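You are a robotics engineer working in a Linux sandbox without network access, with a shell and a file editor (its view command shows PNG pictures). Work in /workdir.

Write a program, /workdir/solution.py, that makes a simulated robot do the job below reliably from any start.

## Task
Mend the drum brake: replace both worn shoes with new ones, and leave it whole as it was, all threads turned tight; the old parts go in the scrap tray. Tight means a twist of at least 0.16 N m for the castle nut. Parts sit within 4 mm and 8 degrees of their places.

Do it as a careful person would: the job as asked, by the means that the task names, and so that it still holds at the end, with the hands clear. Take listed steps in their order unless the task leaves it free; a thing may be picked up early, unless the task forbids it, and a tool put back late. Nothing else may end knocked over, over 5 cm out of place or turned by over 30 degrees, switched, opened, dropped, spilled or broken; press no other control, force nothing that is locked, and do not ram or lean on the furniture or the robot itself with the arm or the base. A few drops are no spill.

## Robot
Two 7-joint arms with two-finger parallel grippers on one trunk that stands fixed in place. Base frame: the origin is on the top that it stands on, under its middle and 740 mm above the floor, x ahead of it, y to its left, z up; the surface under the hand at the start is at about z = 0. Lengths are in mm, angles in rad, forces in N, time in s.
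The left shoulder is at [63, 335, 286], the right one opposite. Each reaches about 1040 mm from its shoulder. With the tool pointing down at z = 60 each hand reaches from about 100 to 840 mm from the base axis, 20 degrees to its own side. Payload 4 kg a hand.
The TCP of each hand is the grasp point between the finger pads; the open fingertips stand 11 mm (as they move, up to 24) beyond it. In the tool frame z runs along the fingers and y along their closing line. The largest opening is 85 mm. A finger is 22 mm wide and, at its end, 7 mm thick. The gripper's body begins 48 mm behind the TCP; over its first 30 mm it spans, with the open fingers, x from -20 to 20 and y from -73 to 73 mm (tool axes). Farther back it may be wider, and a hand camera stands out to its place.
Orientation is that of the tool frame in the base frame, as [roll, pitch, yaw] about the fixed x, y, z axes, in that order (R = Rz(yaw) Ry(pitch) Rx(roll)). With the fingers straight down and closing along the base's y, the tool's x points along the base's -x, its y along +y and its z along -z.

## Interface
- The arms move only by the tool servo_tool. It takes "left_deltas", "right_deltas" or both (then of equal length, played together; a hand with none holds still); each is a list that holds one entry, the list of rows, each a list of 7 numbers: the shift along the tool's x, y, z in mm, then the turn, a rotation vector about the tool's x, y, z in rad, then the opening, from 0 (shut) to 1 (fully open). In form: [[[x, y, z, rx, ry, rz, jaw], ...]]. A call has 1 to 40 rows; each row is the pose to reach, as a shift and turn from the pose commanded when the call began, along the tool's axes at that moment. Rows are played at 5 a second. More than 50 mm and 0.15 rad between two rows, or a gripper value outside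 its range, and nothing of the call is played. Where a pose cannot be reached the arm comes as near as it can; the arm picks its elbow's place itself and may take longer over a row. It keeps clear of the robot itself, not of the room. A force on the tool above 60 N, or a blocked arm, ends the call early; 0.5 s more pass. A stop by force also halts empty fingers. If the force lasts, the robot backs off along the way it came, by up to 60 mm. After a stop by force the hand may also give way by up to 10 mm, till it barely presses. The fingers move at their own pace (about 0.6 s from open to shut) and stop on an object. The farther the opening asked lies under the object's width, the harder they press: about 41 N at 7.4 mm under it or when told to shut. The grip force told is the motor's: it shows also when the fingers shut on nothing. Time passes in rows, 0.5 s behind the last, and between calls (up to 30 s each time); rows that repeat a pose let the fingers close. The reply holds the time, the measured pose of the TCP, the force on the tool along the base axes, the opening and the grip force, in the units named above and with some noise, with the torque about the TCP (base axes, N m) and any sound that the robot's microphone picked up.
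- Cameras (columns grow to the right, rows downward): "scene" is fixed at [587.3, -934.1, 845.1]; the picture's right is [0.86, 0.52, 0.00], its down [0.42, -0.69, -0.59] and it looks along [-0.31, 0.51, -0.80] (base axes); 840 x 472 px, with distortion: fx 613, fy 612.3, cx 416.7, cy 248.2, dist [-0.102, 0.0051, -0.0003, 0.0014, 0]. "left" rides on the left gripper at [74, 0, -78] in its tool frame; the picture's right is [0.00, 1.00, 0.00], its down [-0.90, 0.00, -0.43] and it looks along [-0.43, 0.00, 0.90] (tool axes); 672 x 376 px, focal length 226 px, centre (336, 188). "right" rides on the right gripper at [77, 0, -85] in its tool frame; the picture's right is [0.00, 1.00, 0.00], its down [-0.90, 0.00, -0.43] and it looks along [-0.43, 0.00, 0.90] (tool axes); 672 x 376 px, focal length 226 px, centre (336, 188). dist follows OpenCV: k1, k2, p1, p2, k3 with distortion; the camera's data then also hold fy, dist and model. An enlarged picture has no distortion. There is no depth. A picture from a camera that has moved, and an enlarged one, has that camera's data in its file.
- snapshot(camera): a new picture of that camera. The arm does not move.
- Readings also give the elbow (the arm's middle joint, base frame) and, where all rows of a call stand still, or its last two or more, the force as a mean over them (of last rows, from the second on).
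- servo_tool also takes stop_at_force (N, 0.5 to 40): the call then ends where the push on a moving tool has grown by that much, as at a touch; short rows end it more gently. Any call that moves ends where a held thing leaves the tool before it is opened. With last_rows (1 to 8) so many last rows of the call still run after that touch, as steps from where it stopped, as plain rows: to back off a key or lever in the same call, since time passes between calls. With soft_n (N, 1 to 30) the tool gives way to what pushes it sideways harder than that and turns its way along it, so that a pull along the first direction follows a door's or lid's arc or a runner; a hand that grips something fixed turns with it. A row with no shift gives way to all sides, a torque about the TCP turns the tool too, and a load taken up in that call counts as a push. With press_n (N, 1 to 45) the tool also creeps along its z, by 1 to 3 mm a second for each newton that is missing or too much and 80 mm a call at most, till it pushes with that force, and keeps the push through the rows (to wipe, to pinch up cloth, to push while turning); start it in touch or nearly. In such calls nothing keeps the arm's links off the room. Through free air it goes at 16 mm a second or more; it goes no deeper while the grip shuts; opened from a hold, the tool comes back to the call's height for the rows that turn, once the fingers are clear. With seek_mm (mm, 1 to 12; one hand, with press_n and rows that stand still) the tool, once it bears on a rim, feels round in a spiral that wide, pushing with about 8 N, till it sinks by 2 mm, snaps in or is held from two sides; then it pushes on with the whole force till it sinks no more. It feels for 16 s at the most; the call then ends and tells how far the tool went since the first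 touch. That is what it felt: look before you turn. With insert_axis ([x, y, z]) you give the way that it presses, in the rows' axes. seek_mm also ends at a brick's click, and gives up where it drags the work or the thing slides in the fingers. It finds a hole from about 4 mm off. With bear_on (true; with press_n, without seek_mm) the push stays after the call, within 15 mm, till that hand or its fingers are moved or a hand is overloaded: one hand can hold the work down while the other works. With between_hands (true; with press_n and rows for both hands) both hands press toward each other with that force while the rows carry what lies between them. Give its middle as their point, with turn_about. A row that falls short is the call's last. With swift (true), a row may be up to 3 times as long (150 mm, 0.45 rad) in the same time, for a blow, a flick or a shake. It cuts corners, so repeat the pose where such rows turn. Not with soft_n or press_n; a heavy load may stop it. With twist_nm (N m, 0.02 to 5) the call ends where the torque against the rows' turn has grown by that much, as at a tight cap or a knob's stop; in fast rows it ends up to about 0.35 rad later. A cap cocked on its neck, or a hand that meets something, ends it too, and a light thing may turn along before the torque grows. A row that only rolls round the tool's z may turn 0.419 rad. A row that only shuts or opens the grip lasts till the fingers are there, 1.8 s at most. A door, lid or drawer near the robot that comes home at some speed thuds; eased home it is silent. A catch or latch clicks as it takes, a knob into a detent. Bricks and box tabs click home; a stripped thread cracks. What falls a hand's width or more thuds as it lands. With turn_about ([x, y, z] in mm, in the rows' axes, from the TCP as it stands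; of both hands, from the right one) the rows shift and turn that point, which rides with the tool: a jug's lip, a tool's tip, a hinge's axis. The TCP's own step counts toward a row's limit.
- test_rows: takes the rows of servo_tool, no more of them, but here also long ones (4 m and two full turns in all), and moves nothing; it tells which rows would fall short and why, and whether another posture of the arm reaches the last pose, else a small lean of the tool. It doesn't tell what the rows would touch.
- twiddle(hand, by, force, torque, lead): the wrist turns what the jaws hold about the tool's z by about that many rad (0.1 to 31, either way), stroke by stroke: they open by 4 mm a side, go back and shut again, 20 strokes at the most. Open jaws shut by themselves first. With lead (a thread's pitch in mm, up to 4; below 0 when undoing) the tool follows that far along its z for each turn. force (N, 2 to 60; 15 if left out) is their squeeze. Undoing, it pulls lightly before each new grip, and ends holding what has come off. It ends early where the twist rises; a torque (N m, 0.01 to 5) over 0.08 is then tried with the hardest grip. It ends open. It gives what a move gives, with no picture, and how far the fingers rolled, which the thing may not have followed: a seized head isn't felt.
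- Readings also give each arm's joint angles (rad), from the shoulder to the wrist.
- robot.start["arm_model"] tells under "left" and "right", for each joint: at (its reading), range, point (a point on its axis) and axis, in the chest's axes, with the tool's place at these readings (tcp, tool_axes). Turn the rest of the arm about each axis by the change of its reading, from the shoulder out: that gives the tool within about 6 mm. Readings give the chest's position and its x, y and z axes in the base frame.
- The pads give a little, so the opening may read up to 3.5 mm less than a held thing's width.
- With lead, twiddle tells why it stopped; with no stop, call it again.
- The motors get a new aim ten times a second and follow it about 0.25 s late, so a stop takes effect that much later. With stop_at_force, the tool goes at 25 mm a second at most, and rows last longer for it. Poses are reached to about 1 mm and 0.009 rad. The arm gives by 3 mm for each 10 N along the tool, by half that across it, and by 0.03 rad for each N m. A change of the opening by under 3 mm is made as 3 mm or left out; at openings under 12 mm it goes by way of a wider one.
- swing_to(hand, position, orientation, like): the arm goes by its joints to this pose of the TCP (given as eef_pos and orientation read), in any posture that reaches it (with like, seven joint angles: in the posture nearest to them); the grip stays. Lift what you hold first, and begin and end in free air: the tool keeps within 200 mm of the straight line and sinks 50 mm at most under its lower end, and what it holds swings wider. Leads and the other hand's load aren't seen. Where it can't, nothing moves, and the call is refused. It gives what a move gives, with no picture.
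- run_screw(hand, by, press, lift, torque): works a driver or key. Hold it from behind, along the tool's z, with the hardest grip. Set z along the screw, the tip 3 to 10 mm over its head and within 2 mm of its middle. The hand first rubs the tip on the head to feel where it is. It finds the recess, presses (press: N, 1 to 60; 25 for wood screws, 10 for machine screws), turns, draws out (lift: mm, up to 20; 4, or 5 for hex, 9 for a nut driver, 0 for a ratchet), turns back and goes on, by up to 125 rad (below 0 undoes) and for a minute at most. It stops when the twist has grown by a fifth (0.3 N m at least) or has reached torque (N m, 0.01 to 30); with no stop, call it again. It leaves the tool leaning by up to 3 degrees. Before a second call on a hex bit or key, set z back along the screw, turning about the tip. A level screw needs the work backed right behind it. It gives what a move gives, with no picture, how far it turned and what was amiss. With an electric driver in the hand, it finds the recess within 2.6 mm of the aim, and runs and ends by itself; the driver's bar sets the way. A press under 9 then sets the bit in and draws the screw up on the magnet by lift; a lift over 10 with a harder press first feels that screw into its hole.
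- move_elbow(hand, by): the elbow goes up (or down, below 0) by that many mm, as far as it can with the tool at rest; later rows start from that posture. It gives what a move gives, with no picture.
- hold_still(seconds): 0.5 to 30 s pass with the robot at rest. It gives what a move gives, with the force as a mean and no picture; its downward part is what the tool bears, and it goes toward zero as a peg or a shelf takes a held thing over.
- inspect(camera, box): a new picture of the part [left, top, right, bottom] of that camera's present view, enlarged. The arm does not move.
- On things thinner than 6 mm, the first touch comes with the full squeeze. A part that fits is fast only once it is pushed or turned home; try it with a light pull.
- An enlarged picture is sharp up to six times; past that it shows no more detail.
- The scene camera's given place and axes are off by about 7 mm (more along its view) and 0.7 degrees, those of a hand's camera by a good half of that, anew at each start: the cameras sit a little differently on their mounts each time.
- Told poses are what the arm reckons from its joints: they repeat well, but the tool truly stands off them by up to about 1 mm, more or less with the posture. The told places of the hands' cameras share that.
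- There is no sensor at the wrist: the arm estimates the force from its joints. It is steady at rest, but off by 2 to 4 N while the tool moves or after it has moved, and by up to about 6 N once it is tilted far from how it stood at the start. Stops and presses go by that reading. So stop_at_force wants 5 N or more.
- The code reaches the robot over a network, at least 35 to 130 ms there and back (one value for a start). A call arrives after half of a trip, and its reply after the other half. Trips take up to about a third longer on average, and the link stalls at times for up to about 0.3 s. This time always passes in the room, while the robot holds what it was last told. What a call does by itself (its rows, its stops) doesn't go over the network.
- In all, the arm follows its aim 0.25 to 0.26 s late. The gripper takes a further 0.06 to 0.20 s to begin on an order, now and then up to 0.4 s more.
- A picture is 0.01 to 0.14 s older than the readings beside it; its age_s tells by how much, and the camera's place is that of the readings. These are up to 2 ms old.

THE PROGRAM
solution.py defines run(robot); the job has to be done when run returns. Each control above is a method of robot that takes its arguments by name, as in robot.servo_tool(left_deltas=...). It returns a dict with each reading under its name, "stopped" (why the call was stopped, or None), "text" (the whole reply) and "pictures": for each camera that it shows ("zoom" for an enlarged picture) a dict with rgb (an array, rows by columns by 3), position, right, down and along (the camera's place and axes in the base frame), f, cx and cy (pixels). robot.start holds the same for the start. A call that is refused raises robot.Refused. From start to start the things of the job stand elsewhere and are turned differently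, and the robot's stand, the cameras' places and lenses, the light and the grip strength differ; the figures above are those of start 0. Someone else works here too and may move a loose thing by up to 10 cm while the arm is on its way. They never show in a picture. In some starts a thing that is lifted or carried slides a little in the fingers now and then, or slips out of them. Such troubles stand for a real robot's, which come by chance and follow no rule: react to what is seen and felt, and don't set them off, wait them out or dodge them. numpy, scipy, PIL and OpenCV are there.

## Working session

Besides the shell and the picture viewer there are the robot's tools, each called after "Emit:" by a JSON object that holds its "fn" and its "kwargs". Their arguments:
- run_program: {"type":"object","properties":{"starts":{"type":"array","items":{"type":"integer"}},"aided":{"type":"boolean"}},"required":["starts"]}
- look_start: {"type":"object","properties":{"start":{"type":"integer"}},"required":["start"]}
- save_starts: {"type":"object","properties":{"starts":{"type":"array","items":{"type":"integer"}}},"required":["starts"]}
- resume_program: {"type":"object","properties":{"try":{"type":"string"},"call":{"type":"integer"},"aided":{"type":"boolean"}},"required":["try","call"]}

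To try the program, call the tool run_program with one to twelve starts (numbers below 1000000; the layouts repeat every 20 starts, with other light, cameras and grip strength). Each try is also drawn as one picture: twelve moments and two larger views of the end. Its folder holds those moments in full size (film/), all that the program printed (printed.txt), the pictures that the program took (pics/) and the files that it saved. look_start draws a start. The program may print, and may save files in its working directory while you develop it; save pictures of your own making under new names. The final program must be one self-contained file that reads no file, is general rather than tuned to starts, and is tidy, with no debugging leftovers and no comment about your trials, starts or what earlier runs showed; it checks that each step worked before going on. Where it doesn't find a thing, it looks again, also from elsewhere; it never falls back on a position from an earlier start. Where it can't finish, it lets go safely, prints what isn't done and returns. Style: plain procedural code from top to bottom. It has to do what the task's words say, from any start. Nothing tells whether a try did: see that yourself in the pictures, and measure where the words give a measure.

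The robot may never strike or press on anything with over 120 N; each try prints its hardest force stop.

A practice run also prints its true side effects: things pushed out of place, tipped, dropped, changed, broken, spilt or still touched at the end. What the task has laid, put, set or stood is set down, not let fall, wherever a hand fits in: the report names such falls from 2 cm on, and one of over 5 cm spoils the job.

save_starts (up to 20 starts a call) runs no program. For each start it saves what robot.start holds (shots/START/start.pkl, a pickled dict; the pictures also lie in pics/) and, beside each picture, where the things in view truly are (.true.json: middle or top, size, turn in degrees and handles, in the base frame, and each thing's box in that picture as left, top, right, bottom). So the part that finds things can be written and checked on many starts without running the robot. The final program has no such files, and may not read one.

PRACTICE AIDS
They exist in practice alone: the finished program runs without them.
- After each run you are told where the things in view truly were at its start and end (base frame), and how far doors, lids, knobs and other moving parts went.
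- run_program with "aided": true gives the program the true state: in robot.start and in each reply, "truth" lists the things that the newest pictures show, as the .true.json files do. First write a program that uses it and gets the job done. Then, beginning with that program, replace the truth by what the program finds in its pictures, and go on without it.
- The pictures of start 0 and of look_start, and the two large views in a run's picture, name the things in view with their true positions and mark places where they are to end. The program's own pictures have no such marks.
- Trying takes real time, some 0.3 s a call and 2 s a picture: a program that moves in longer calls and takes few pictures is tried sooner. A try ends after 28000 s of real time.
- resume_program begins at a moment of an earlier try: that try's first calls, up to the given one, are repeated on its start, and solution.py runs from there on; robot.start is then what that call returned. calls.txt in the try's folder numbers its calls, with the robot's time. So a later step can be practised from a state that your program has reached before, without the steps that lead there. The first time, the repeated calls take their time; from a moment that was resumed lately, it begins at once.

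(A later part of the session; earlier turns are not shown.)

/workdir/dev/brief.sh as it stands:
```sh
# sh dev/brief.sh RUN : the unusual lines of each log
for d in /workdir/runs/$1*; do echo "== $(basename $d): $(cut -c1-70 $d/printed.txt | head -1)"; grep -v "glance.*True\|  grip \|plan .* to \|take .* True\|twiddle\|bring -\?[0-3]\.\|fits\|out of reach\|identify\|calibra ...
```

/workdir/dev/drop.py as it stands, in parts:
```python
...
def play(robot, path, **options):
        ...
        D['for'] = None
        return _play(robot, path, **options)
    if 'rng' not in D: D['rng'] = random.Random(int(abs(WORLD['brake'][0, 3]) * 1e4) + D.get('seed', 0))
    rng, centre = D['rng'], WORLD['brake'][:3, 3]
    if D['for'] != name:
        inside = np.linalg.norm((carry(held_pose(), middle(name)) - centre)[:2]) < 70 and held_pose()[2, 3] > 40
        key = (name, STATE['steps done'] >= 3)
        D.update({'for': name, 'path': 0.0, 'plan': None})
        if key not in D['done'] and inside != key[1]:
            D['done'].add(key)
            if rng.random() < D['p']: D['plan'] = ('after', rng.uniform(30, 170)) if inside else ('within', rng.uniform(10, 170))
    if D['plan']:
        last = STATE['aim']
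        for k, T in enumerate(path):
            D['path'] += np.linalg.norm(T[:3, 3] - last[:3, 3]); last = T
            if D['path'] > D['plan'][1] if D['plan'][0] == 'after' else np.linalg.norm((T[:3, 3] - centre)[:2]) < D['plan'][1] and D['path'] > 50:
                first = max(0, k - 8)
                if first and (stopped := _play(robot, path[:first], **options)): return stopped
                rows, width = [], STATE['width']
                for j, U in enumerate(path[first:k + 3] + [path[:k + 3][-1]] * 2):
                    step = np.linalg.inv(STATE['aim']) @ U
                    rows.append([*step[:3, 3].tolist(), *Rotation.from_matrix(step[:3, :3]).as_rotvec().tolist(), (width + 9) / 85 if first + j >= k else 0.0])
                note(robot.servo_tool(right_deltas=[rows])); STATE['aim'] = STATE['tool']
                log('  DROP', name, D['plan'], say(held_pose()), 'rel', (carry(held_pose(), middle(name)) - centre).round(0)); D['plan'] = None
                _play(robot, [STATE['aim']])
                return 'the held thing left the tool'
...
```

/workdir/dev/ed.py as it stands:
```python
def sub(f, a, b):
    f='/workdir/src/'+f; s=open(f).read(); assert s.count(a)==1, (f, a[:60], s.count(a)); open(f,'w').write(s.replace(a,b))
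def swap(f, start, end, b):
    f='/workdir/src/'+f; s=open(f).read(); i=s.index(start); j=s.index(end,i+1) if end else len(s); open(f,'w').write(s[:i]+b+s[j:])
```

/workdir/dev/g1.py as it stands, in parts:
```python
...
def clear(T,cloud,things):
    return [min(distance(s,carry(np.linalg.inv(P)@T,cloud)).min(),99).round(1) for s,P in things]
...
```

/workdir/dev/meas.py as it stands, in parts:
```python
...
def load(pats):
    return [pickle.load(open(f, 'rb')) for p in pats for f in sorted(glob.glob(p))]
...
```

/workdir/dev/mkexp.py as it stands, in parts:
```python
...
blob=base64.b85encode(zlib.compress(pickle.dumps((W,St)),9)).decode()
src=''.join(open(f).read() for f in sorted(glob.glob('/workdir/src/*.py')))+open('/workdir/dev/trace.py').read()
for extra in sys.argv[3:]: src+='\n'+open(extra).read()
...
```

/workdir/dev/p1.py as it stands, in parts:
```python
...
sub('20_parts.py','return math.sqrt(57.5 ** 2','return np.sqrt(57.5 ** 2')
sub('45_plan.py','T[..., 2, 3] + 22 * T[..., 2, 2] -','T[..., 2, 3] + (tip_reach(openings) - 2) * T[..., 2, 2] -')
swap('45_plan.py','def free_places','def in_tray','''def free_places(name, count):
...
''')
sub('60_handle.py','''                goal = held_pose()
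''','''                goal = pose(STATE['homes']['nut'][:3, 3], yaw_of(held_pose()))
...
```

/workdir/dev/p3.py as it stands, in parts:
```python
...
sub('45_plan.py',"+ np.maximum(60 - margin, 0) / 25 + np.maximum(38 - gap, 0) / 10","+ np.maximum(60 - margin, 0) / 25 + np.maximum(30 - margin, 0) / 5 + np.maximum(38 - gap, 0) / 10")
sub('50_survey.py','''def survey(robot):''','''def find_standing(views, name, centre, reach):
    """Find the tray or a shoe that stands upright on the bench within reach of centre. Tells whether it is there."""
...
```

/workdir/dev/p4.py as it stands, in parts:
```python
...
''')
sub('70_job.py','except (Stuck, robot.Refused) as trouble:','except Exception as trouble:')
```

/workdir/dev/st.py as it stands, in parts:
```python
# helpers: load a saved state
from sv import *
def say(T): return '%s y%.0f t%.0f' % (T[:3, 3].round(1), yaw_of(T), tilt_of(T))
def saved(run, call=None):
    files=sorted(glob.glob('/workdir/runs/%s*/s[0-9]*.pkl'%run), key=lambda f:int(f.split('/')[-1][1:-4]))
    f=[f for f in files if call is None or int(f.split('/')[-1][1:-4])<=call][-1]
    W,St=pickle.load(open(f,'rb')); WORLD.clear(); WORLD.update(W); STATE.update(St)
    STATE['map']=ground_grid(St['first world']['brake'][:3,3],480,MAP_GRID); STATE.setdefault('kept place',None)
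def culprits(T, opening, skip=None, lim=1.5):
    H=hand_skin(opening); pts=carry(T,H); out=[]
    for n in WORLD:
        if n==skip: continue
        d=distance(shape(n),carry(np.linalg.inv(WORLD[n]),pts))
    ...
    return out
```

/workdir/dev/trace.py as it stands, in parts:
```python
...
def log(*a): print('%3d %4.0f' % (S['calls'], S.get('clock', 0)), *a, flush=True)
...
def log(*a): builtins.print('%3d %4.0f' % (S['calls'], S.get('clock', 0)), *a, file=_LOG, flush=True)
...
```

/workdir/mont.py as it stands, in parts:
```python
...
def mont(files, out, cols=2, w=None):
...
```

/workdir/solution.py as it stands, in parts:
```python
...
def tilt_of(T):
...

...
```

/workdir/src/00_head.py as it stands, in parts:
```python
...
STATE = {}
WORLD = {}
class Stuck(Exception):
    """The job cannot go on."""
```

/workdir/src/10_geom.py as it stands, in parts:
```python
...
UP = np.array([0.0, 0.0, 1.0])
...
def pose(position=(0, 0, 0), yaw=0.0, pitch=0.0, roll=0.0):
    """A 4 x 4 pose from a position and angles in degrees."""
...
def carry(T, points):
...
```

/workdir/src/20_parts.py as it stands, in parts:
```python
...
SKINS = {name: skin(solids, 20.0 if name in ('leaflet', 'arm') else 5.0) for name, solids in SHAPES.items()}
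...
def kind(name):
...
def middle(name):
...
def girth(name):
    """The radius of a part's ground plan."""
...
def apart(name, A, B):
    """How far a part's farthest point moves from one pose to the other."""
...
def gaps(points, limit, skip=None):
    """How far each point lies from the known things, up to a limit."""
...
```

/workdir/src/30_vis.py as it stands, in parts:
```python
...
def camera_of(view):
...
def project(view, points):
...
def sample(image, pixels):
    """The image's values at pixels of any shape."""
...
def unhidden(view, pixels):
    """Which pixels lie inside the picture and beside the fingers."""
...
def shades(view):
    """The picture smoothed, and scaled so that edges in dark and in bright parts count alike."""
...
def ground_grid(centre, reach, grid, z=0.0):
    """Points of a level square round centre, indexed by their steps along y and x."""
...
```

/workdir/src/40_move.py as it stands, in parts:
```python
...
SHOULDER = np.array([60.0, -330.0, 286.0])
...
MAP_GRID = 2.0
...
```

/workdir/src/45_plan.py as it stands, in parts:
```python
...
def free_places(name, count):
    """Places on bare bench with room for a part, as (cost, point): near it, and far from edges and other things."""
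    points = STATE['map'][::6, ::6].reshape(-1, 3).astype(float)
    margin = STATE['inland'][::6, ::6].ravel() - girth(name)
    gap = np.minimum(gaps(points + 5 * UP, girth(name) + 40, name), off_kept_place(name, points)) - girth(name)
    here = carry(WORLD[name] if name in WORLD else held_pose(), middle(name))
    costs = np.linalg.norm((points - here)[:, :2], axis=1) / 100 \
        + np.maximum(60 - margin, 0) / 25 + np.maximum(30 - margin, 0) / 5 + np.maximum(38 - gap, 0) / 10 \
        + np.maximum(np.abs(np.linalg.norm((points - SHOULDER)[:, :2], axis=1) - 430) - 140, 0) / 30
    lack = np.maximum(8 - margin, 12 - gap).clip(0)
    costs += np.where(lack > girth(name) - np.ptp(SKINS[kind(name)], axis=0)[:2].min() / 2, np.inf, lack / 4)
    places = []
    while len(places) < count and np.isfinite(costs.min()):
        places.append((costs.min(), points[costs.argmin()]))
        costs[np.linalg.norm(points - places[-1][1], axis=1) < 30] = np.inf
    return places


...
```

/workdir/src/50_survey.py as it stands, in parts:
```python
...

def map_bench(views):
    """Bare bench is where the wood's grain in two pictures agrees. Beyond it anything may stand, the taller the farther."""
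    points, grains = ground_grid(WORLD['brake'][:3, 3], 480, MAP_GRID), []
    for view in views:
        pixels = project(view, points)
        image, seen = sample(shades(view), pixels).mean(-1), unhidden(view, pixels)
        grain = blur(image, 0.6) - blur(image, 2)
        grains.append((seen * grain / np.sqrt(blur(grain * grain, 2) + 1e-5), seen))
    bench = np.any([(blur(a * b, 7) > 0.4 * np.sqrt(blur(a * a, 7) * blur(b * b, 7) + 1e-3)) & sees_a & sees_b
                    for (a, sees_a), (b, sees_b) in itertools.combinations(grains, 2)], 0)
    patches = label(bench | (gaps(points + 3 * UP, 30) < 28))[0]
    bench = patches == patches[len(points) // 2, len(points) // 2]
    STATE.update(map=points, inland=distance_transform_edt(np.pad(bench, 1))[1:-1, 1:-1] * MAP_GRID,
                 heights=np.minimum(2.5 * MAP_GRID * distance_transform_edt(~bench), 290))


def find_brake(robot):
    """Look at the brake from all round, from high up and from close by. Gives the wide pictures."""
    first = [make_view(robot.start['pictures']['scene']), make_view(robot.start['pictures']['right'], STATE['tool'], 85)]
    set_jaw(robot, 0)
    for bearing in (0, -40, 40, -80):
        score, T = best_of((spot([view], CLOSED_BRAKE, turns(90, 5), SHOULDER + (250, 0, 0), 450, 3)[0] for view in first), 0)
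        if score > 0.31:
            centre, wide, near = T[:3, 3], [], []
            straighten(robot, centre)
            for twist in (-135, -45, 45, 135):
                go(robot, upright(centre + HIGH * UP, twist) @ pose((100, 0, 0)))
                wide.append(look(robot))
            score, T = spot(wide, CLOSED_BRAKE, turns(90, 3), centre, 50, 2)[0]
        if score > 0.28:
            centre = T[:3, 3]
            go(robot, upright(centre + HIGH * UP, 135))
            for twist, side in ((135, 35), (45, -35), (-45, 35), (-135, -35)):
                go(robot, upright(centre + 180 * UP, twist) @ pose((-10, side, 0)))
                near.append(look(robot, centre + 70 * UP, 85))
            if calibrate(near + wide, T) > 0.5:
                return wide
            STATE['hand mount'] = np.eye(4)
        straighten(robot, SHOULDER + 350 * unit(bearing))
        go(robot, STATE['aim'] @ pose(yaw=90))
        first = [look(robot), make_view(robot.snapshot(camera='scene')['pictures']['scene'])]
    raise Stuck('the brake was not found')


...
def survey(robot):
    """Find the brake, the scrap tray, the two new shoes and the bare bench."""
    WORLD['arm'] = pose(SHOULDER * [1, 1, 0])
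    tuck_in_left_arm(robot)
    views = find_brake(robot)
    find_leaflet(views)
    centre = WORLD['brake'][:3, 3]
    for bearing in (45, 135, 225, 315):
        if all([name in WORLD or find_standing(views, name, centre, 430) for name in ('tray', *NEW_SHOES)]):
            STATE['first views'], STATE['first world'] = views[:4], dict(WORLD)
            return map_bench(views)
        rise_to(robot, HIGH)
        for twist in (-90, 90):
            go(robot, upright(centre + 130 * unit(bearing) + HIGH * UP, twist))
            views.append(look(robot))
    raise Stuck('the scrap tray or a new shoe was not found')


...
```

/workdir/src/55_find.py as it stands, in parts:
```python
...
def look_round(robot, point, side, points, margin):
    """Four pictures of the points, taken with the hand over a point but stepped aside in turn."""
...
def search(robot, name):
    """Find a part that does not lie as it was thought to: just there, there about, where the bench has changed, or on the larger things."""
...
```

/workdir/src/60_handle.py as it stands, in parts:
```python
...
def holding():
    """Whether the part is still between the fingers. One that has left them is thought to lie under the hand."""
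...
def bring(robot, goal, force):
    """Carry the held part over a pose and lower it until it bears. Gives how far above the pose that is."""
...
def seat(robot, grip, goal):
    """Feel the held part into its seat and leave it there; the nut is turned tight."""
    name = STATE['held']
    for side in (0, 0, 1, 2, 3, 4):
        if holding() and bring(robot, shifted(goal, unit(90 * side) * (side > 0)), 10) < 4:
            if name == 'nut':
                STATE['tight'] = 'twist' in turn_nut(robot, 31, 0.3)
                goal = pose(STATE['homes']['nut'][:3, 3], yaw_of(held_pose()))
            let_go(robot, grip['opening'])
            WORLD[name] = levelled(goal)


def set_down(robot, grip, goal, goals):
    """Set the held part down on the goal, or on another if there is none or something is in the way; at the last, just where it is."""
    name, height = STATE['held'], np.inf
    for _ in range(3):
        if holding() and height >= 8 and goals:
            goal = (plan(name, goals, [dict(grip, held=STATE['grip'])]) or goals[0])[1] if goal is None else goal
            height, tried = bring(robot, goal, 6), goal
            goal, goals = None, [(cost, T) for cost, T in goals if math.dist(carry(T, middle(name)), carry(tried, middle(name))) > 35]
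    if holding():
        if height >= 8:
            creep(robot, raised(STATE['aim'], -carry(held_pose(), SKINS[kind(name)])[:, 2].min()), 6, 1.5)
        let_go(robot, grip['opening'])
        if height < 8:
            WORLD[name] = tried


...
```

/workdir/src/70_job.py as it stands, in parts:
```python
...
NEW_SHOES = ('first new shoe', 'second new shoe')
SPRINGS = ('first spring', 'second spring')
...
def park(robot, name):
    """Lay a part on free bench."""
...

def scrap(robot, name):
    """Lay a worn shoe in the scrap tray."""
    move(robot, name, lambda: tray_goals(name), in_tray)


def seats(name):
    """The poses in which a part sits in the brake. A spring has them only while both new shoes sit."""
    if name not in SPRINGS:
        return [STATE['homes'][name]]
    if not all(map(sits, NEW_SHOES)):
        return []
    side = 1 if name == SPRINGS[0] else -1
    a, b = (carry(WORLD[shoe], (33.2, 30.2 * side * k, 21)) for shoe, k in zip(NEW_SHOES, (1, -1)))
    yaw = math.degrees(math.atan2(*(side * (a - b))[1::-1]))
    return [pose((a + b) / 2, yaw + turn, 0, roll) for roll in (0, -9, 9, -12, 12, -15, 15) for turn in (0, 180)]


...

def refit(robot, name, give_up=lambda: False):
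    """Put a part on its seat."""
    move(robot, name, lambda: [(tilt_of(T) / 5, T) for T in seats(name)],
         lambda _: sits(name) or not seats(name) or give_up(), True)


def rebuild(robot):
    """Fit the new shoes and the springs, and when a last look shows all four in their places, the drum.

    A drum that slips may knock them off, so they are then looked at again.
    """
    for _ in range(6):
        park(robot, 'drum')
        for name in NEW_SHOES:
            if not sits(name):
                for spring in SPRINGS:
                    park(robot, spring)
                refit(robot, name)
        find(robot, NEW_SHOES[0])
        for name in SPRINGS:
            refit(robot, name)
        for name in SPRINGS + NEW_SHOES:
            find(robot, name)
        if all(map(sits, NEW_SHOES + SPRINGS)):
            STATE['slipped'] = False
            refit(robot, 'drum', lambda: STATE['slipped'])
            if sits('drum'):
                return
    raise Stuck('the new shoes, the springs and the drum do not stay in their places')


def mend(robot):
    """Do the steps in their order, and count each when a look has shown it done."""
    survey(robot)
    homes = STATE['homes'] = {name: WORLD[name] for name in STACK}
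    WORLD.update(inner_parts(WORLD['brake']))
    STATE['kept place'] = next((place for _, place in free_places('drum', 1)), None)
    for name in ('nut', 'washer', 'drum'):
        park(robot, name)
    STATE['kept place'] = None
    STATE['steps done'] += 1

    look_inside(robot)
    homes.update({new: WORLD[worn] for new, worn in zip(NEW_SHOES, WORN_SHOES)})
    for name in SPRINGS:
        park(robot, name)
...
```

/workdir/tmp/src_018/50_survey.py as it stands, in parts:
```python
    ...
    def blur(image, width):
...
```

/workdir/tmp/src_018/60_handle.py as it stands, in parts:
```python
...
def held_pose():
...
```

View /workdir/tmp/a.png

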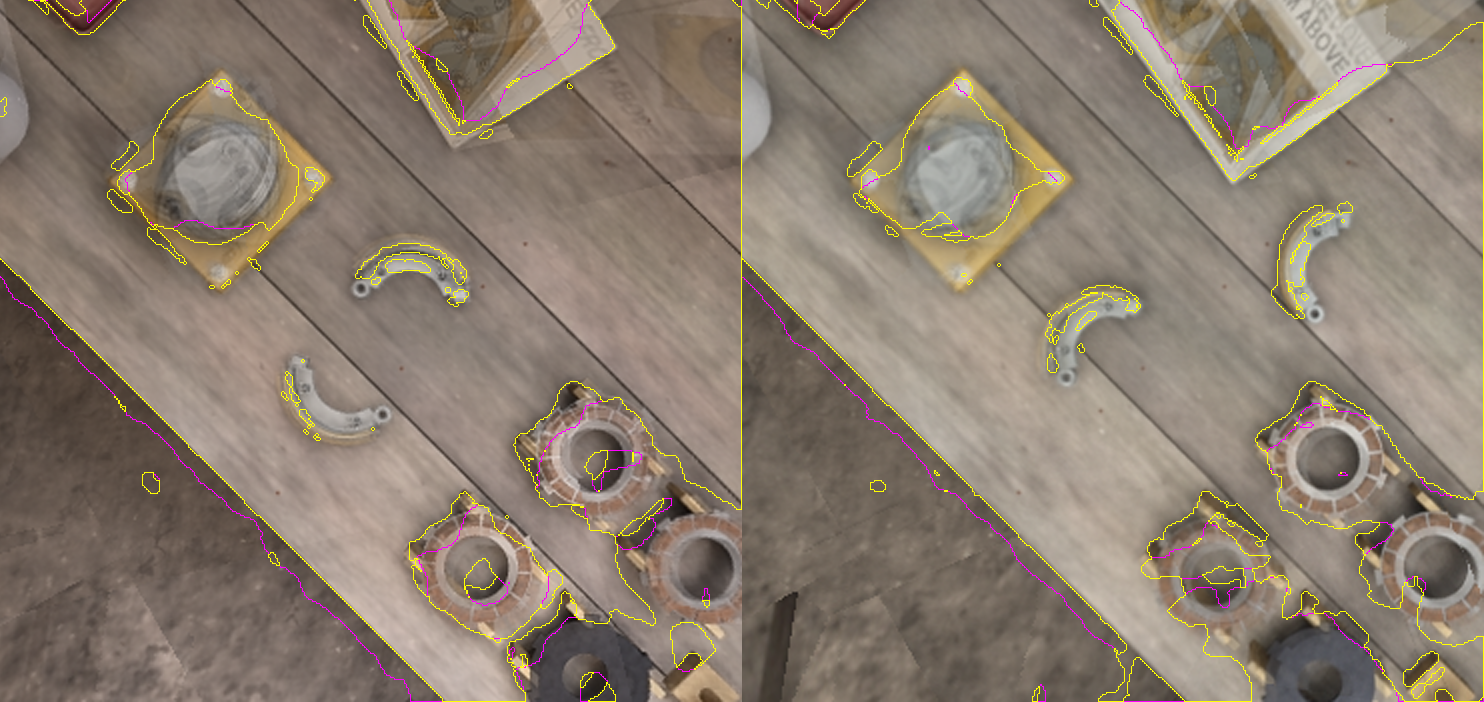

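```bash
cd /workdir && cat > /tmp/e.py <<'EOF'
import sys; sys.path.insert(0,'/workdir/dev')
from ed import *
swap('50_survey.py','def map_bench','def find_brake','''def map_bench(views):
    """Bare bench is where the wood's grain in two pictures agrees and its tone is even. Beyond it anything may stand."""
    points, grains, tones = ground_grid(WORLD['brake'][:3, 3], 520, MAP_GRID), [], []
    for view in views:
        pixels = project(view, points)
        image, seen = sample(shades(view), pixels).mean(-1), unhidden(view, pixels)
        grain = blur(image, 0.6) - blur(image, 2)
        grains.append((seen * grain / np.sqrt(blur(grain * grain, 2) + 1e-5), seen))
        tones.append(cv2.medianBlur(image, 5))
    agree = np.zeros_like(tones)
    for (i, (a, sees_a)), (k, (b, sees_b)) in itertools.combinations(enumerate(grains), 2):
        alike = blur(a * b, 7) > 0.4 * np.sqrt(blur(a * a, 7) * blur(b * b, 7) + 1e-3)
        agree[[i, k]] = np.maximum(agree[[i, k]], alike & sees_a & sees_b)
    uneven = [np.abs(tone - blur(tone * wood, 20) / (blur(wood, 20) + 1e-6)) for tone, wood in zip(tones, agree)]
    patches = label(((uneven * agree).sum(0) < 0.17 * agree.sum(0)) | (gaps(points + 3 * UP, 30) < 28))[0]
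    bench = patches == patches[len(points) // 2, len(points) // 2]
    STATE.update(map=points, inland=distance_transform_edt(np.pad(bench, 1))[1:-1, 1:-1] * MAP_GRID,
                 heights=np.minimum(2.5 * MAP_GRID * distance_transform_edt(~bench), 290))


''')
sub('50_survey.py','''            return map_bench(views)
''','''            map_bench(views)
            past_shoes = centre + 1.5 * sum(WORLD[name][:3, 3] - centre for name in NEW_SHOES)
            return map_bench(views + look_round(robot, past_shoes + 260 * UP, 60, None, 0))
''')
EOF
python3 /tmp/e.py; sed -i "s/\[:3,3\],480,MAP_GRID)/[:3,3],len(St['inland'])-1,MAP_GRID)/" dev/st.py; sed -i "s/\[:3, 3\], 480, MAP_GRID)/[:3, 3], len(STATE['inland']) - 1, MAP_GRID)/" dev/mkexp.py
cat > dev/m7.py <<'EOF'
from st import *
ims=[]
for run in sys.argv[1:]:
    saved(run,40); W=dict(WORLD); mount=STATE['hand mount']; V=[load(run,k) for k in (1,2,3,4,9,10,11,12)]; WORLD.clear(); WORLD.update(W); STATE['hand mount']=mount
    map_bench(V); P=STATE['map']; acc=cnt=0
    for n,v in enumerate(V):
        px=project(v,P); s=unhidden(v,px)[...,None]/np.linalg.norm(P-camera_of(v)[:3,3],axis=-1,keepdims=True)**6*1e15; acc=acc+s*sample(v['rgb'].astype(np.float32),px); cnt=cnt+s
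    im=np.ascontiguousarray((acc/np.maximum(cnt,1e-9))[...,::-1].astype(np.uint8))
    cs,_=cv2.findContours((STATE['inland']>0).astype(np.uint8),cv2.RETR_LIST,cv2.CHAIN_APPROX_NONE); cv2.drawContours(im,cs,-1,(255,0,255),1)
    F=free_places('drum',8); print(run,[(round(c,1),p[:2].round().tolist(),round(np.linalg.norm((p-SHOULDER)[:2]))) for c,p in F[:2]],len(F))
    for c,p in F[:1]: cv2.circle(im,tuple(((p[:2]-P[0,0,:2])/2).astype(int)),34,(0,255,255),1)
    ims.append(np.ascontiguousarray(im[::-1][40:500,70:500]))
mont(ims,'tmp/a.png',4)
EOF
python3 dev/m7.py $(ls runs | grep 032)
```

```text
032_start201 [(np.float64(4.0), [436.0, -302.0], 377), (np.float64(4.2), [412.0, -278.0], 356)] 8
032_start204 [(np.float64(2.9), [437.0, -508.0], 417), (np.float64(3.4), [461.0, -472.0], 425)] 3
032_start205 [(np.float64(7.7), [545.0, -568.0], 540), (np.float64(9.8), [521.0, -604.0], 536)] 4
032_start206 [(np.float64(2.4), [425.0, -532.0], 417), (np.float64(2.6), [425.0, -568.0], 436)] 8
032_start208 [(np.float64(3.2), [460.0, -687.0], 537), (np.float64(4.6), [496.0, -675.0], 556)] 8
032_start211 [(np.float64(2.0), [450.0, -437.0], 405), (np.float64(2.2), [474.0, -413.0], 423)] 8
032_start212 [(np.float64(3.2), [605.0, -472.0], 563), (np.float64(3.7), [581.0, -496.0], 547)] 8
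032_start215 [(np.float64(3.7), [630.0, -436.0], 579), (np.float64(4.8), [654.0, -412.0], 599)] 8
032_start218 [(np.float64(2.6), [366.0, -592.0], 402), (np.float64(3.1), [606.0, -400.0], 550)] 8
032_start219 [(np.float64(11.9), [701.0, -520.0], 668), (np.float64(13.7), [737.0, -508.0], 700)] 2
```

View /workdir/tmp/a.png

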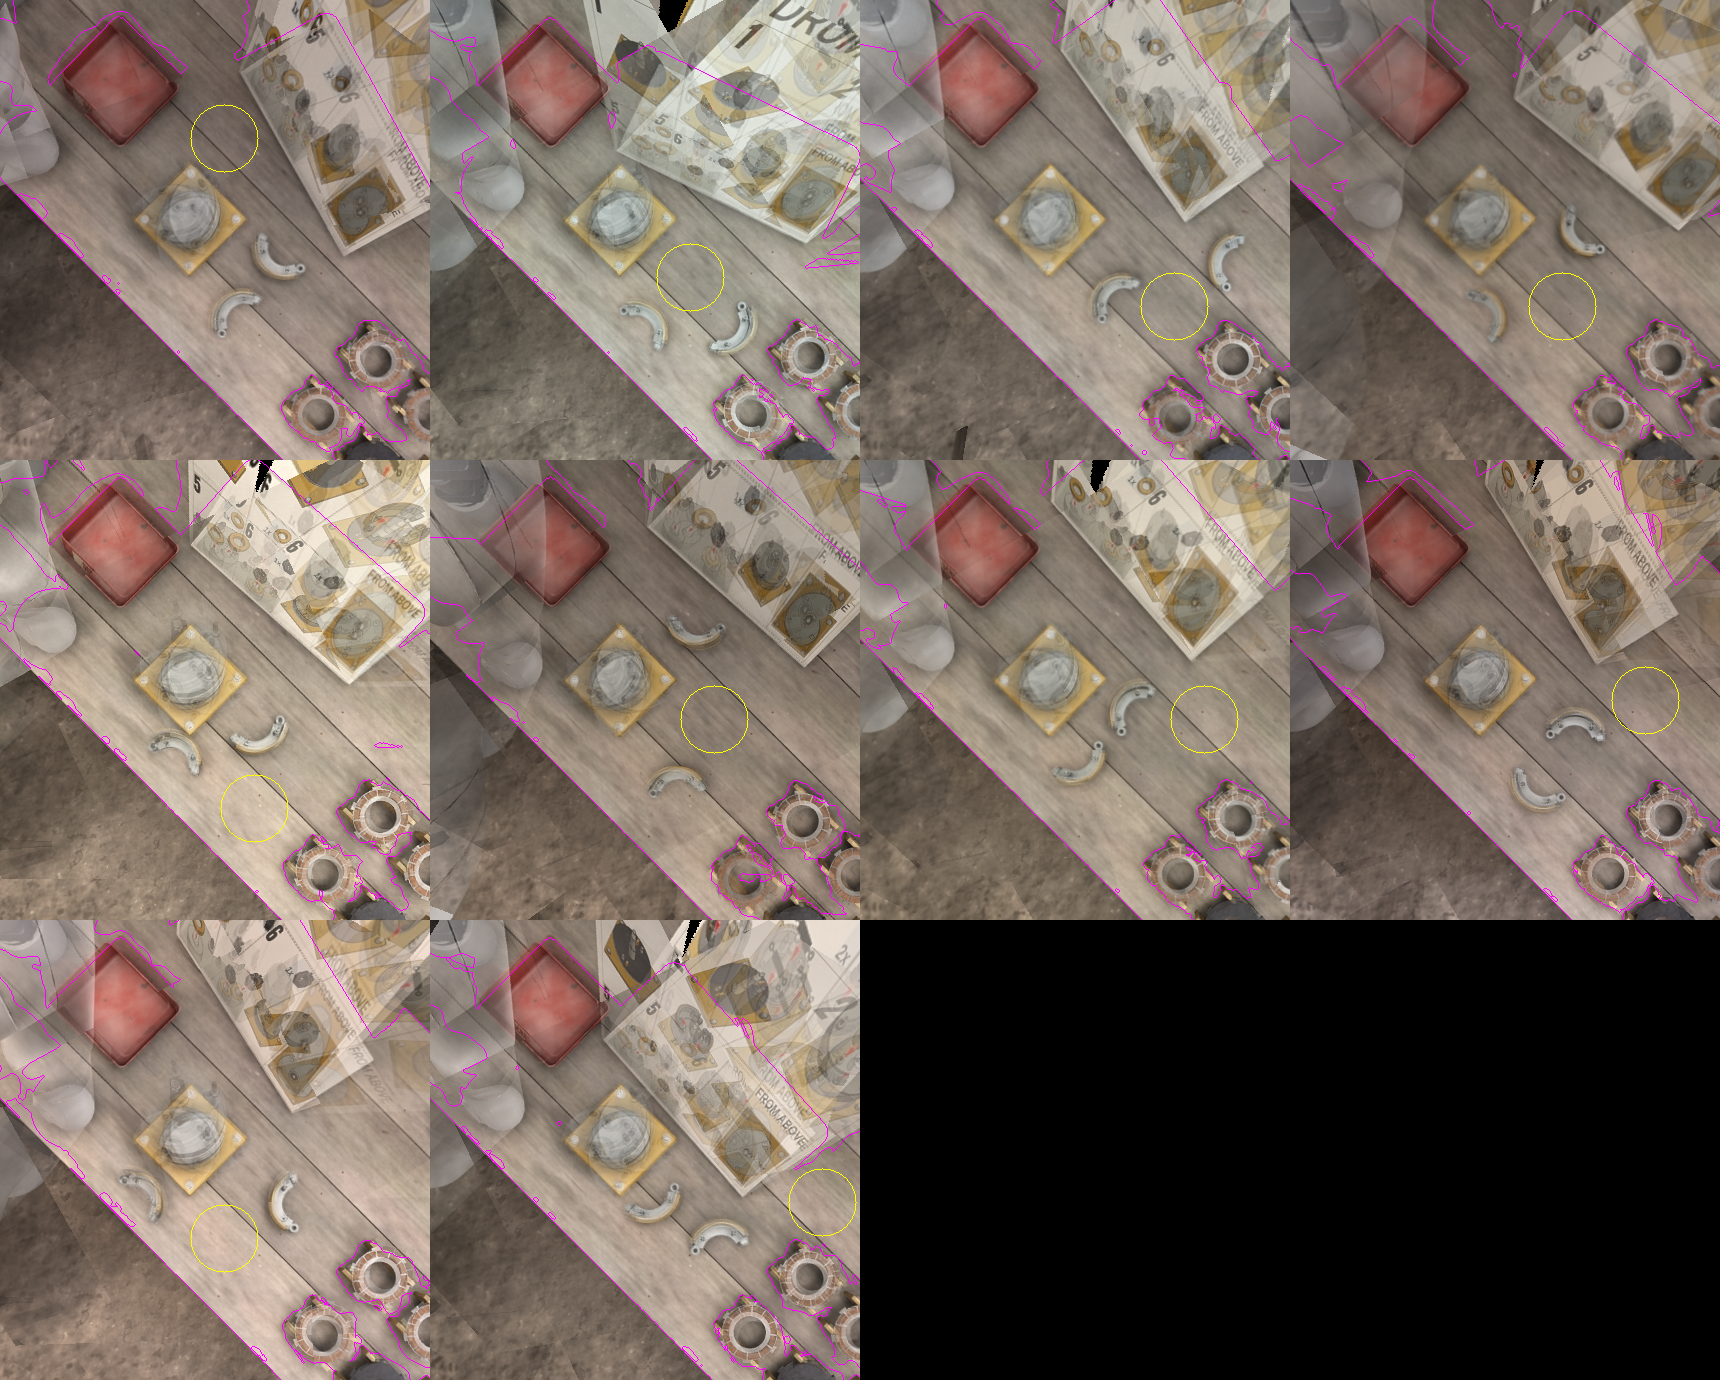

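```bash
cd /workdir && cat > /tmp/e.py <<'EOF'
import sys; sys.path.insert(0,'/workdir/dev')
from ed import *
swap('45_plan.py','''    costs = np.linalg.norm((points - here)''','''    places = []''','''    reach = np.linalg.norm((points - SHOULDER)[:, :2], axis=1)
    lack = np.maximum(8 - margin, 12 - gap).clip(0)
    costs = np.linalg.norm((points - here)[:, :2], axis=1) / 100 + (np.abs(reach - 430) - 140).clip(0) / 30 \\
        + (60 - margin).clip(0) / 25 + (25 - margin).clip(0) / 5 + (38 - gap).clip(0) / 10 + lack / 4
    costs[(reach > 685) | (lack > girth(name) - np.ptp(SKINS[kind(name)], axis=0)[:2].min() / 2)] = np.inf
''')
sub('60_handle.py','''            height, tried = bring(robot, goal, 6), goal
            goal, goals = None, [(cost, T) for cost, T in goals if math.dist(carry(T, middle(name)), carry(tried, middle(name))) > 35]
''','''            height, tried, place = bring(robot, goal, 6), goal, carry(goal, middle(name))
            goal, goals = None, [(cost, T) for cost, T in goals if math.dist(carry(T, middle(name)), place) > 35]
            if holding() and height >= 8:
                STATE['inland'][np.linalg.norm((STATE['map'] - place)[..., :2], axis=-1) < 30] = 0
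''')
sub('70_job.py','''    STATE['kept place'] = next((place for _, place in free_places('drum', 1)), None)
''','''    keep_place_for_drum(robot)
''')
sub('70_job.py','''def scrap(robot, name):''','''def keep_place_for_drum(robot):
    """Choose the drum's place on the bench. If there is none, move new shoes aside to make one."""
    for aside in ((), NEW_SHOES[:1], NEW_SHOES[1:], NEW_SHOES):
        removed = {name: WORLD.pop(name) for name in aside}
        places = free_places('drum', 1)
        WORLD.update(removed)
        if places:
            STATE['kept place'] = places[0][1]
            for name in aside:
                park(robot, name)
            return
    raise Stuck('there is no room on the bench for the drum')


def scrap(robot, name):''')
EOF
python3 /tmp/e.py; sh dev/brief.sh 030_start223 130 45; sh dev/brief.sh 029_start206 130 30
```

```text
== 030_start223: The brake is mended.
== 029_start206: The brake is mended.
377 1061 glance second new shoe False [ 261. -360.2 45. ] y-44.8 t0.0 q 0.43 0.41 0.66 0.66 v80 
```

```bash
cd /workdir && for d in runs/030_* runs/029_*; do echo -n "$(basename $d) $(tail -1 $d/log.txt | cut -c1-9); "; done; echo; grep -c "out of reach" runs/030_start223/log.txt runs/030_start212/log.txt runs/029_start206/log.txt; sed -n '60,100p' runs/030_start223/calls.txt | cut -c1-150; sh dev/brief.sh 030_start224 150 30; sh dev/brief.sh 030_start214 150 30
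```

```text
030_start212 286 1031 ; 030_start213 328 1167 ; 030_start214 310 1102 ; 030_start215 ; 030_start216 286 1039 ; 030_start217 ; 030_start218 320 1199 ; 030_start219 ; 030_start220 283 1014 ; 030_start221 282 1019 ; 030_start223 496 1513 ; 030_start224 404 1389 ; 029_start200 252  807 ; 029_start201 338 1226 ; 029_start202 341 1217 ; 029_start203 230  766 ; 029_start204 196  674 ; 029_start205 299 1078 ; 029_start206 499 1536 ; 029_start207 286 1030 ; 029_start208 285 1033 ; 029_start209 301 1073 ; 029_start210 297 1050 ; 029_start211 419 1416 ; 
runs/030_start223/log.txt:2
runs/030_start212/log.txt:2
runs/029_start206/log.txt:1
60 347.6 s servo_tool
61 350.0 s servo_tool
62 350.1 s inspect
63 355.1 s servo_tool
64 355.2 s inspect
65 357.8 s servo_tool
66 362.4 s servo_tool
67 363.5 s servo_tool
68 365.4 s servo_tool
69 370.1 s servo_tool
70 371.3 s servo_tool
71 376.5 s servo_tool
72 378.0 s servo_tool
73 378.1 s inspect
74 379.4 s servo_tool
75 383.1 s servo_tool
76 384.5 s servo_tool
77 387.1 s servo_tool
78 389.5 s servo_tool
79 389.6 s inspect
80 393.9 s servo_tool
81 394.0 s inspect
82 402.4 s servo_tool
83 402.5 s inspect
84 404.9 s servo_tool
85 409.6 s servo_tool
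86 410.4 s servo_tool
87 411.6 s servo_tool
88 416.2 s servo_tool
89 417.1 s servo_tool
90 422.2 s servo_tool
91 424.6 s servo_tool
92 424.7 s inspect
93 426.3 s servo_tool
94 430.2 s servo_tool
95 431.5 s servo_tool
96 433.9 s servo_tool
97 436.6 s servo_tool
98 436.7 s inspect
99 444.7 s servo_tool
100 444.8 s inspect
== 030_start224: The brake is mended.
169 599 bring 4.4 F [-0.2 3.1 2. ]
174 608 bring 6.4 F [0.8 0.8 5.3]
228 734 ! the held thing left the tool [265.3, -462.0, 110.5]
228 734 bring inf F [0.6 0.5 0.1]
230 737 glance second spring False [ 254.1 -449.8 87.9] y-52.9 t4.0 q 0.00 0.00 0.00 0.01 v46 
247 789 HUNT second spring [ 254. -450. 88.] True [ 211.9 -481.4 5.9] y156.7 t45.8 .22 0.18 0.36 0.36 v54 22s 
265 855 glance second spring False [ 332.2 -599.9 12.3] y180.0 t4.0 q 0.30 0.30 0.53 0.54 v57 
282 903 HUNT second spring [ 332. -600. 12.] True [ 334.5 -597.5 6.2] y179.8 t46.2 .39 0.37 0.37 0.34 v65 18s 
307 987 ! the held thing left the tool [349.1, -554.7, 68.4]
307 987 bring inf F [-0.2 0.8 -0.2]
309 990 glance second spring False [ 333.7 -560.3 45.7] y-162.3 t1.7 q 0.22 0.18 0.23 0.22 v70 
325 1036 HUNT second spring [ 334. -560. 46.] True [ 324.3 -563.9 6. ] y22.4 t0.0 .37 0.56 0.61 0.61 v78 19s 
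== 030_start214: The brake is mended.
168 594 bring 4.0 F [-0.2 -1. 0.6]
172 600 glance first new shoe False [ 366.9 -467.4 45. ] y134.6 t0.0 q 0.40 0.41 0.83 0.82 v35 
```

```bash
cd /workdir && grep -v "fits\|twiddle\|take .* True" runs/030_start223/log.txt | sed 's/ \+/ /g' | awk '$1>160' | cut -c1-135 | head -48; echo; sed 's/ \+/ /g' runs/030_start224/log.txt | awk '$1>160 && $1<190' | cut -c1-150;  echo; sed 's/ \+/ /g' runs/030_start214/log.txt | awk '$1>157 && $1<195' | cut -c1-150
```

```text
164 595 grip [ 0.3 -0. 0.4] [2.4 0.1 1.3] q 0.67 0.57 0.83 v34 w 10.9 
166 599 bring 0.4 F [-0.4 -2.1 1.7]
170 606 glance first new shoe True [ 297.3 -396.9 45. ] y134.5 t0.0 q 0.90 0.90 0.90 0.90 v35 
170 606 plan second new shoe to [ 297. -395.9 45. ] y-45.2 t0.0 G [57. 5. 35.] [-0.06 0.3 -0.95] post [500. -3.] [305. -85.] tight 1.7 
172 614 glance second new shoe True [ 310.8 -636.4 0. ] y31.5 t0.0 q 0.86 0.86 0.88 0.88 v36 
180 632 grip [ 0.5 -0.4 0. ] [1.2 0.3 0.5] q 0.67 0.67 0.80 v37 w 10.0 
182 637 bring 0.5 F [-1.1 -1.6 -0.3]
186 644 glance second new shoe True [ 297.5 -395.7 45. ] y-45.2 t0.0 q 0.91 0.92 0.92 0.92 v38 
188 647 glance first new shoe True [ 297. -396.9 45. ] y134.5 t0.0 q 0.89 0.89 0.90 0.90 v39 
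188 647 plan first spring to [ 275.8 -417.4 66. ] y135.7 t15.0 G [-13. 0. 23.] [ 0.24 0. -0.97] post [393. 4.] [317. 1.] tight 3.5 4.0 
191 655 glance first spring True [ 335.2 -204.2 5.8] y-150.3 t0.0 q 0.89 0.89 0.88 0.88 v40 
199 675 grip [0.5 0.1 0.2] [ 0.1 0.1 -0.4] q 0.22 0.54 0.64 0.66 v41 w 11.6 
202 683 bring 1.4 F [ 0. -2. -0.7]
206 689 glance first spring True [ 276.3 -418.2 66. ] y135.9 t0.0 q 0.83 0.84 0.81 0.81 v42 
206 689 plan second spring to [ 318.8 -375. 66. ] y-44.3 t9.0 G [16. -0. 23.] [-0.31 0. -0.95] post [634. 8.] [395. -33.] tight 3.5 3.0
209 698 glance second spring True [ 574.6 -420.1 5.8] y0.0 t0.0 q 0.90 0.90 0.89 0.89 v43 
210 700 elbow [416.0, -395.0, 501.0] [-9. 59. -4. 53. 5. 85. 6.]
217 718 grip [ 0.2 0.3 -0. ] [ 0. -0. 0.1] q 0.26 0.65 0.67 0.68 v44 w 11.6 
220 726 bring 0.7 F [-2.8 -2.2 7.3]
224 733 glance second spring True [ 319.6 -375.5 66. ] y-44.3 t0.0 q 0.85 0.85 0.85 0.86 v45 
226 736 glance first spring True [ 276.5 -418.1 66. ] y135.9 t0.0 q 0.85 0.86 0.84 0.85 v46 
228 739 glance second spring True [ 319.6 -375.6 66. ] y-44.3 t0.0 q 0.83 0.83 0.85 0.83 v47 
230 742 glance first new shoe True [ 297.4 -397.1 45. ] y134.5 t0.0 q 0.88 0.88 0.90 0.90 v48 
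232 745 glance second new shoe True [ 297.7 -396.8 45. ] y-44.2 t0.0 q 0.94 0.94 0.94 0.95 v49 
232 745 plan first spring to [ 465.3 -335.8 5.8] y180.0 t0.0 G [-13. 6. 22.] [ 0.24 -0.25 -0.94] post [318. 1.] [495. 1.] tight 3.5 1.9
234 753 glance first spring True [ 276.5 -418.1 66. ] y136.0 t0.0 q 0.78 0.78 0.79 0.81 v50 
243 774 grip [1.8 0. 0.2] [-2.1 0.3 0.4] q 0.24 0.50 0.61 0.67 v51 w 11.6 
245 780 bring -0.3 F [-0.4 -1.7 1.2]
249 786 glance first spring True [ 466.4 -336.5 5.8] y179.8 t0.0 q 0.85 0.85 0.84 0.85 v52 
249 786 plan second spring to [ 333.3 -203.8 5.8] y0.0 t0.0 G [15. 4. 23.] [-0.24 -0.19 -0.95] post [385. -36.] [387. -19.] tight 3.6 1
251 794 glance second spring True [ 317.2 -374.2 66. ] y-44.1 t0.0 q 0.81 0.81 0.81 0.80 v53 
260 816 grip [ 2. 0.5 -1.5] [ 1.7 1. -1.7] q 0.27 0.57 0.68 0.69 v54 w 12.1 
262 821 bring -0.8 F [-0.6 -1.9 0.4]
266 827 glance second spring True [ 335.3 -202.8 5.8] y0.1 t0.0 q 0.83 0.83 0.82 0.81 v55 
266 827 plan second new shoe to [ 297. -395.9 45. ] y-45.2 t0.0 G [57. -3. 35.] [-0.08 -0.4 -0.91] post [391. 40.] [391. 39.] tight 1.8
268 835 glance second new shoe True [ 297. -395.6 45. ] y-44.3 t0.0 q 0.86 0.86 0.86 0.86 v56 
275 850 grip [ 0.8 0.7 -0.4] [-5. 2.4 -1. ] q 0.35 0.34 0.81 v57 w 10.4 
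277 854 bring 0.1 F [-0.9 -2.3 0.4]
281 861 glance second new shoe True [ 297.5 -395.5 45. ] y-45.2 t0.0 q 0.90 0.90 0.90 0.90 v58 
283 864 glance first new shoe True [ 297. -395.6 45. ] y136.4 t0.0 q 0.89 0.90 0.89 0.89 v59 
285 869 glance first spring True [ 466.5 -336.6 5.8] y179.7 t0.0 q 0.81 0.81 0.80 0.80 v60 
287 873 glance second spring True [ 335.6 -203.2 5.8] y-0.0 t0.0 q 0.69 0.70 0.69 0.71 v61 
289 878 glance first new shoe True [ 297. -395.3 45. ] y136.4 t0.0 q 0.89 0.90 0.90 0.90 v62 
291 881 glance second new shoe True [ 297.6 -395.8 45. ] y-45.2 t0.0 q 0.90 0.90 0.90 0.90 v63 
291 881 plan first new shoe to [ 297.3 -396.2 45. ] y134.8 t0.0 G [56. -9. 35.] [ 0. 0.41 -0.91] post [308. 33.] [311. 32.] tight 1.8 0
293 885 glance first new shoe True [ 297.2 -395.2 45. ] y136.5 t0.0 q 0.86 0.85 0.86 0.86 v64 
300 900 grip [ 0.2 -0.2 0.2] [ 2.6 -0.2 0.9] q 0.59 0.60 0.80 v65 w 10.9 
302 904 bring 0.7 F [-0.8 -1.7 1. ]

163 586 take first new shoe True w 10.8 z 75
166 594 grip [ 0.4 -0. 0.4] [1.9 0.5 2. ] q 0.65 0.70 0.84 v34 w 10.8 
169 599 bring 4.4 F [-0.2 3.1 2. ]
171 602 grip [ 0.9 -0.3 0.2] [4.9 6.9 0.6] q 0.34 0.56 0.84 v35 w 10.8 
174 608 bring 6.4 F [0.8 0.8 5.3]
176 610 grip [1.5 0.1 1.1] [ 3.2 14.2 1.3] q 0.38 0.40 0.85 v36 w 10.8 
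179 616 bring 1.7 F [1.7 0.5 0.4]
183 622 glance first new shoe True [ 295.9 -395.4 45. ] y135.3 t0.0 q 0.91 0.91 0.90 0.90 v37 
183 622 plan second new shoe to [ 296.4 -395.9 45. ] y-44.8 t0.0 G [57. 3. 35.] [-0.08 0.4 -0.91] post [605. -70.] [307. -78.] tight 1.8 0.2 3s
186 632 glance second new shoe True [ 497.9 -599.1 0. ] y-36.1 t0.0 q 0.89 0.89 0.91 0.91 v38 
188 639 elbow [309.2, -583.0, 511.1] [-45. 58. -1. 71. -24. 63. -57.]

162 582 take first new shoe True w 9.9 z 75
165 588 grip [ 0. 0.4 -0.4] [-2.1 -0. -1.6] q 0.68 0.64 0.84 v34 w 9.9 
168 594 bring 4.0 F [-0.2 -1. 0.6]
172 600 glance first new shoe False [ 366.9 -467.4 45. ] y134.6 t0.0 q 0.40 0.41 0.83 0.82 v35 
180 618 fits [ 366.4 -469.6 55.7] y135.8 t11.7 0.84 | [ 366.4 -469.6 55.7] y135.8 t11.7 0.84 | [ 366.4 -469.6 55.7] y135.8 t11.7 0.84 |
180 618 identify [ 366.4 -469.6 57. ] y135.8 t11.7 q 0.84 v36 46s
180 618 examine first new shoe True 
180 618 plan first new shoe to [ 366.9 -467.4 45. ] y134.6 t0.0 G [56. -9. 35.] [ 0. 0.41 -0.91] post [353. 34.] [371. 45.] tight 1.8 0.2 2s
182 652 glance first new shoe True [ 367.1 -469.8 57. ] y136.0 t11.7 q 0.83 0.83 0.84 0.84 v40 
187 664 take first new shoe True w 10.8 z 104
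189 666 grip [ 0.5 0.4 -0.2] [ 2.7 -0.1 1.7] q 0.57 0.56 0.82 v41 w 10.8 
191 671 bring 0.5 F [0.1 0. 0.3]
```

```bash
cd /workdir && python3 - <<'EOF'
import glob,re,collections
D=collections.defaultdict(list)
for f in glob.glob('runs/029*/log.txt')+glob.glob('runs/030*/log.txt'):
    cur=None
    for l in open(f):
        m=re.search(r'plan (.*) to \[(.*?)\]',l)
        if m: cur=(m.group(1).split()[-1], float(m.group(2).split()[2])>40)
        m=re.search(r'bring (-?[\d.]+)',l)
        if m and cur[1]: D[cur[0]].append(float(m.group(1)))
for k,v in D.items(): v=sorted(v); print(k,len(v),v[:2],v[len(v)//2],v[-7:])
EOF
grep -h inside runs/030*/log.txt | cut -c35-120; cat > /tmp/e.py <<'EOF'
import sys; sys.path.insert(0,'/workdir/dev')
from ed import *
swap('70_job.py','def seats(name):','def refit','''def pins(spring):
    """The two places on the new shoes' pins where a spring's eyes belong."""
    side = 1 if spring == SPRINGS[0] else -1
    return [carry(WORLD[shoe], (33.2, 30.2 * side * k, 21)) for shoe, k in zip(NEW_SHOES, (1, -1))][::side]


def shoes_ready():
    """Whether both new shoes sit, or have only shifted within their play while the springs still span their pins."""
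    return all(map(sits, NEW_SHOES)) or (all(apart(name, WORLD[name], STATE['homes'][name]) < 3.5 for name in NEW_SHOES)
                                         and all(abs(math.dist(*pins(name)) - 66.4) < 2.5 for name in SPRINGS))


def seats(name):
    """The poses in which a part sits in the brake. A spring has them only while the new shoes are ready for it."""
    if name not in SPRINGS:
        return [STATE['homes'][name]]
    a, b = pins(name)
    yaw = math.degrees(math.atan2(*(a - b)[1::-1]))
    return [pose((a + b) / 2, yaw + turn, 0, roll) for roll in (0, -9, 9, -12, 12, -15, 15) for turn in (0, 180)] * shoes_ready()


def sits(name):
    return any(apart(name, WORLD[name], T) < (2.2 if kind(name) == 'shoe' else 3) for T in seats(name))


''')
sub('70_job.py','''        for name in NEW_SHOES:
            if not sits(name):
                for spring in SPRINGS:
                    park(robot, spring)
                refit(robot, name)
''','''        if not shoes_ready():
            for name in SPRINGS:
                park(robot, name)
            for name in NEW_SHOES:
                refit(robot, name)
''')
sub('70_job.py',"if all(map(sits, NEW_SHOES + SPRINGS)):","if all(map(sits, SPRINGS)):")
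EOF
python3 /tmp/e.py
```

```text
shoe 45 [-0.5, -0.5] 0.4 [0.8, 0.8, 1.7, 2.7, 4.0, 4.4, 6.4]
spring 44 [-0.5, -0.2] 0.7 [1.2, 1.3, 1.4, 1.4, 1.6, 1.7, 1.8]
drum 18 [-0.6, -0.1] 0.3 [0.4, 0.5, 0.5, 0.5, 0.5, 0.6, 0.9]
washer 18 [-2.1, -1.8] -1.0 [-0.9, -0.2, 0.1, 0.1, 0.3, 0.5, 1.9]
nut 18 [-2.6, -2.5] -1.8 [-1.7, -1.6, -1.6, -1.5, -1.4, -1.4, -1.3]
.72 v18 [-0.3, 0.2, 0.1] [0.5, 0.1, 0.1] [-0.2, -0.2, 0.1] [-0.6, -0.1, 0.2]
.78 v18 [-0.3, -0.0, 0.0] [0.3, -0.3, 0.3] [-0.2, 0.1, -0.1] [-0.4, 0.3, 0.2]
.63 v18 [-0.5, 0.7, -0.2] [0.4, 0.4, 0.6] [-0.2, -0.5, -0.3] [-0.5, -0.4, 0.2]
.79 v18 [-0.3, 0.1, 0.1] [0.3, -0.0, 0.2] [0.1, -0.0, 0.1] [-0.3, 0.1, -0.0]
.64 v18 [-0.2, 0.1, -0.0] [0.6, -0.1, 0.3] [-0.5, -0.1, -0.1] [-0.7, -0.0, 0.3]
.77 v18 [-0.1, 0.2, -0.1] [0.6, 0.1, -0.0] [-0.3, -0.2, -0.3] [-0.5, -0.0, -0.2]
.75 v25 [-0.2, -0.0, 0.1] [0.5, -0.1, 0.1] [-0.3, -0.0, 0.1] [-0.6, 0.0, -0.0]
.70 v18 [-0.2, 0.1, -0.0] [0.6, -0.1, 0.1] [-0.3, -0.1, -0.2] [-0.7, 0.1, -0.0]
.78 v18 [-0.2, 0.2, 0.0] [0.4, 0.1, 0.3] [-0.1, -0.2, 0.0] [-0.4, -0.1, -0.1]
.77 v18 [-0.3, 0.4, -0.0] [0.4, 0.2, 0.1] [-0.1, -0.3, 0.0] [-0.4, -0.2, 0.0]
.74 v18 [-0.5, -0.0, 0.0] [0.2, -0.2, 0.3] [0.1, 0.1, 0.1] [-0.2, 0.1, -0.0]
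```

```bash
cd /workdir && python3 - <<'EOF'
import sys; sys.path.insert(0,'/workdir/dev')
from ed import *
sub('60_handle.py',"(side > 0)), 10) < 4:","(side > 0)), 10) < 3.2:")
s=open('dev/drop.py').read()
s=s.replace("""        if key not in D['done'] and inside != key[1]:
            D['done'].add(key)
            if rng.random() < D['p']: D['plan'] = ('after', rng.uniform(30, 170)) if inside else ('within', rng.uniform(10, 170))
""","""        if 'shoe' in name and D.setdefault('n', {}).get(key, 0) < 1 + key[1] and inside != key[1] and tilt_of(held_pose()) < 5:
            D['plan'] = ('after', rng.uniform(85, 135)) if inside else ('within', rng.uniform(85, 135)); D['key'] = key
""")
s=s.replace("if D['path'] > D['plan'][1] if D['plan'][0] == 'after'","if np.linalg.norm((T[:3, 3] - centre)[:2]) > D['plan'][1] if D['plan'][0] == 'after'")
s=s.replace("                first = max(0, k - 8)\n","                first = max(0, k - 8); D['n'][D['key']] = D['n'].get(D['key'], 0) + 1\n")
s+='''

_refit = refit
def refit(robot, name, *a):
    if name in SPRINGS: raise Stuck('harness ends here')
    _refit(robot, name, *a)
'''
open('dev/drop2.py','w').write(s)
EOF
cat src/*.py dev/trace.py dev/drop2.py > solution.py; python3 -c "import ast;ast.parse(open('/workdir/solution.py').read())"
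```

```text
(no output)
```

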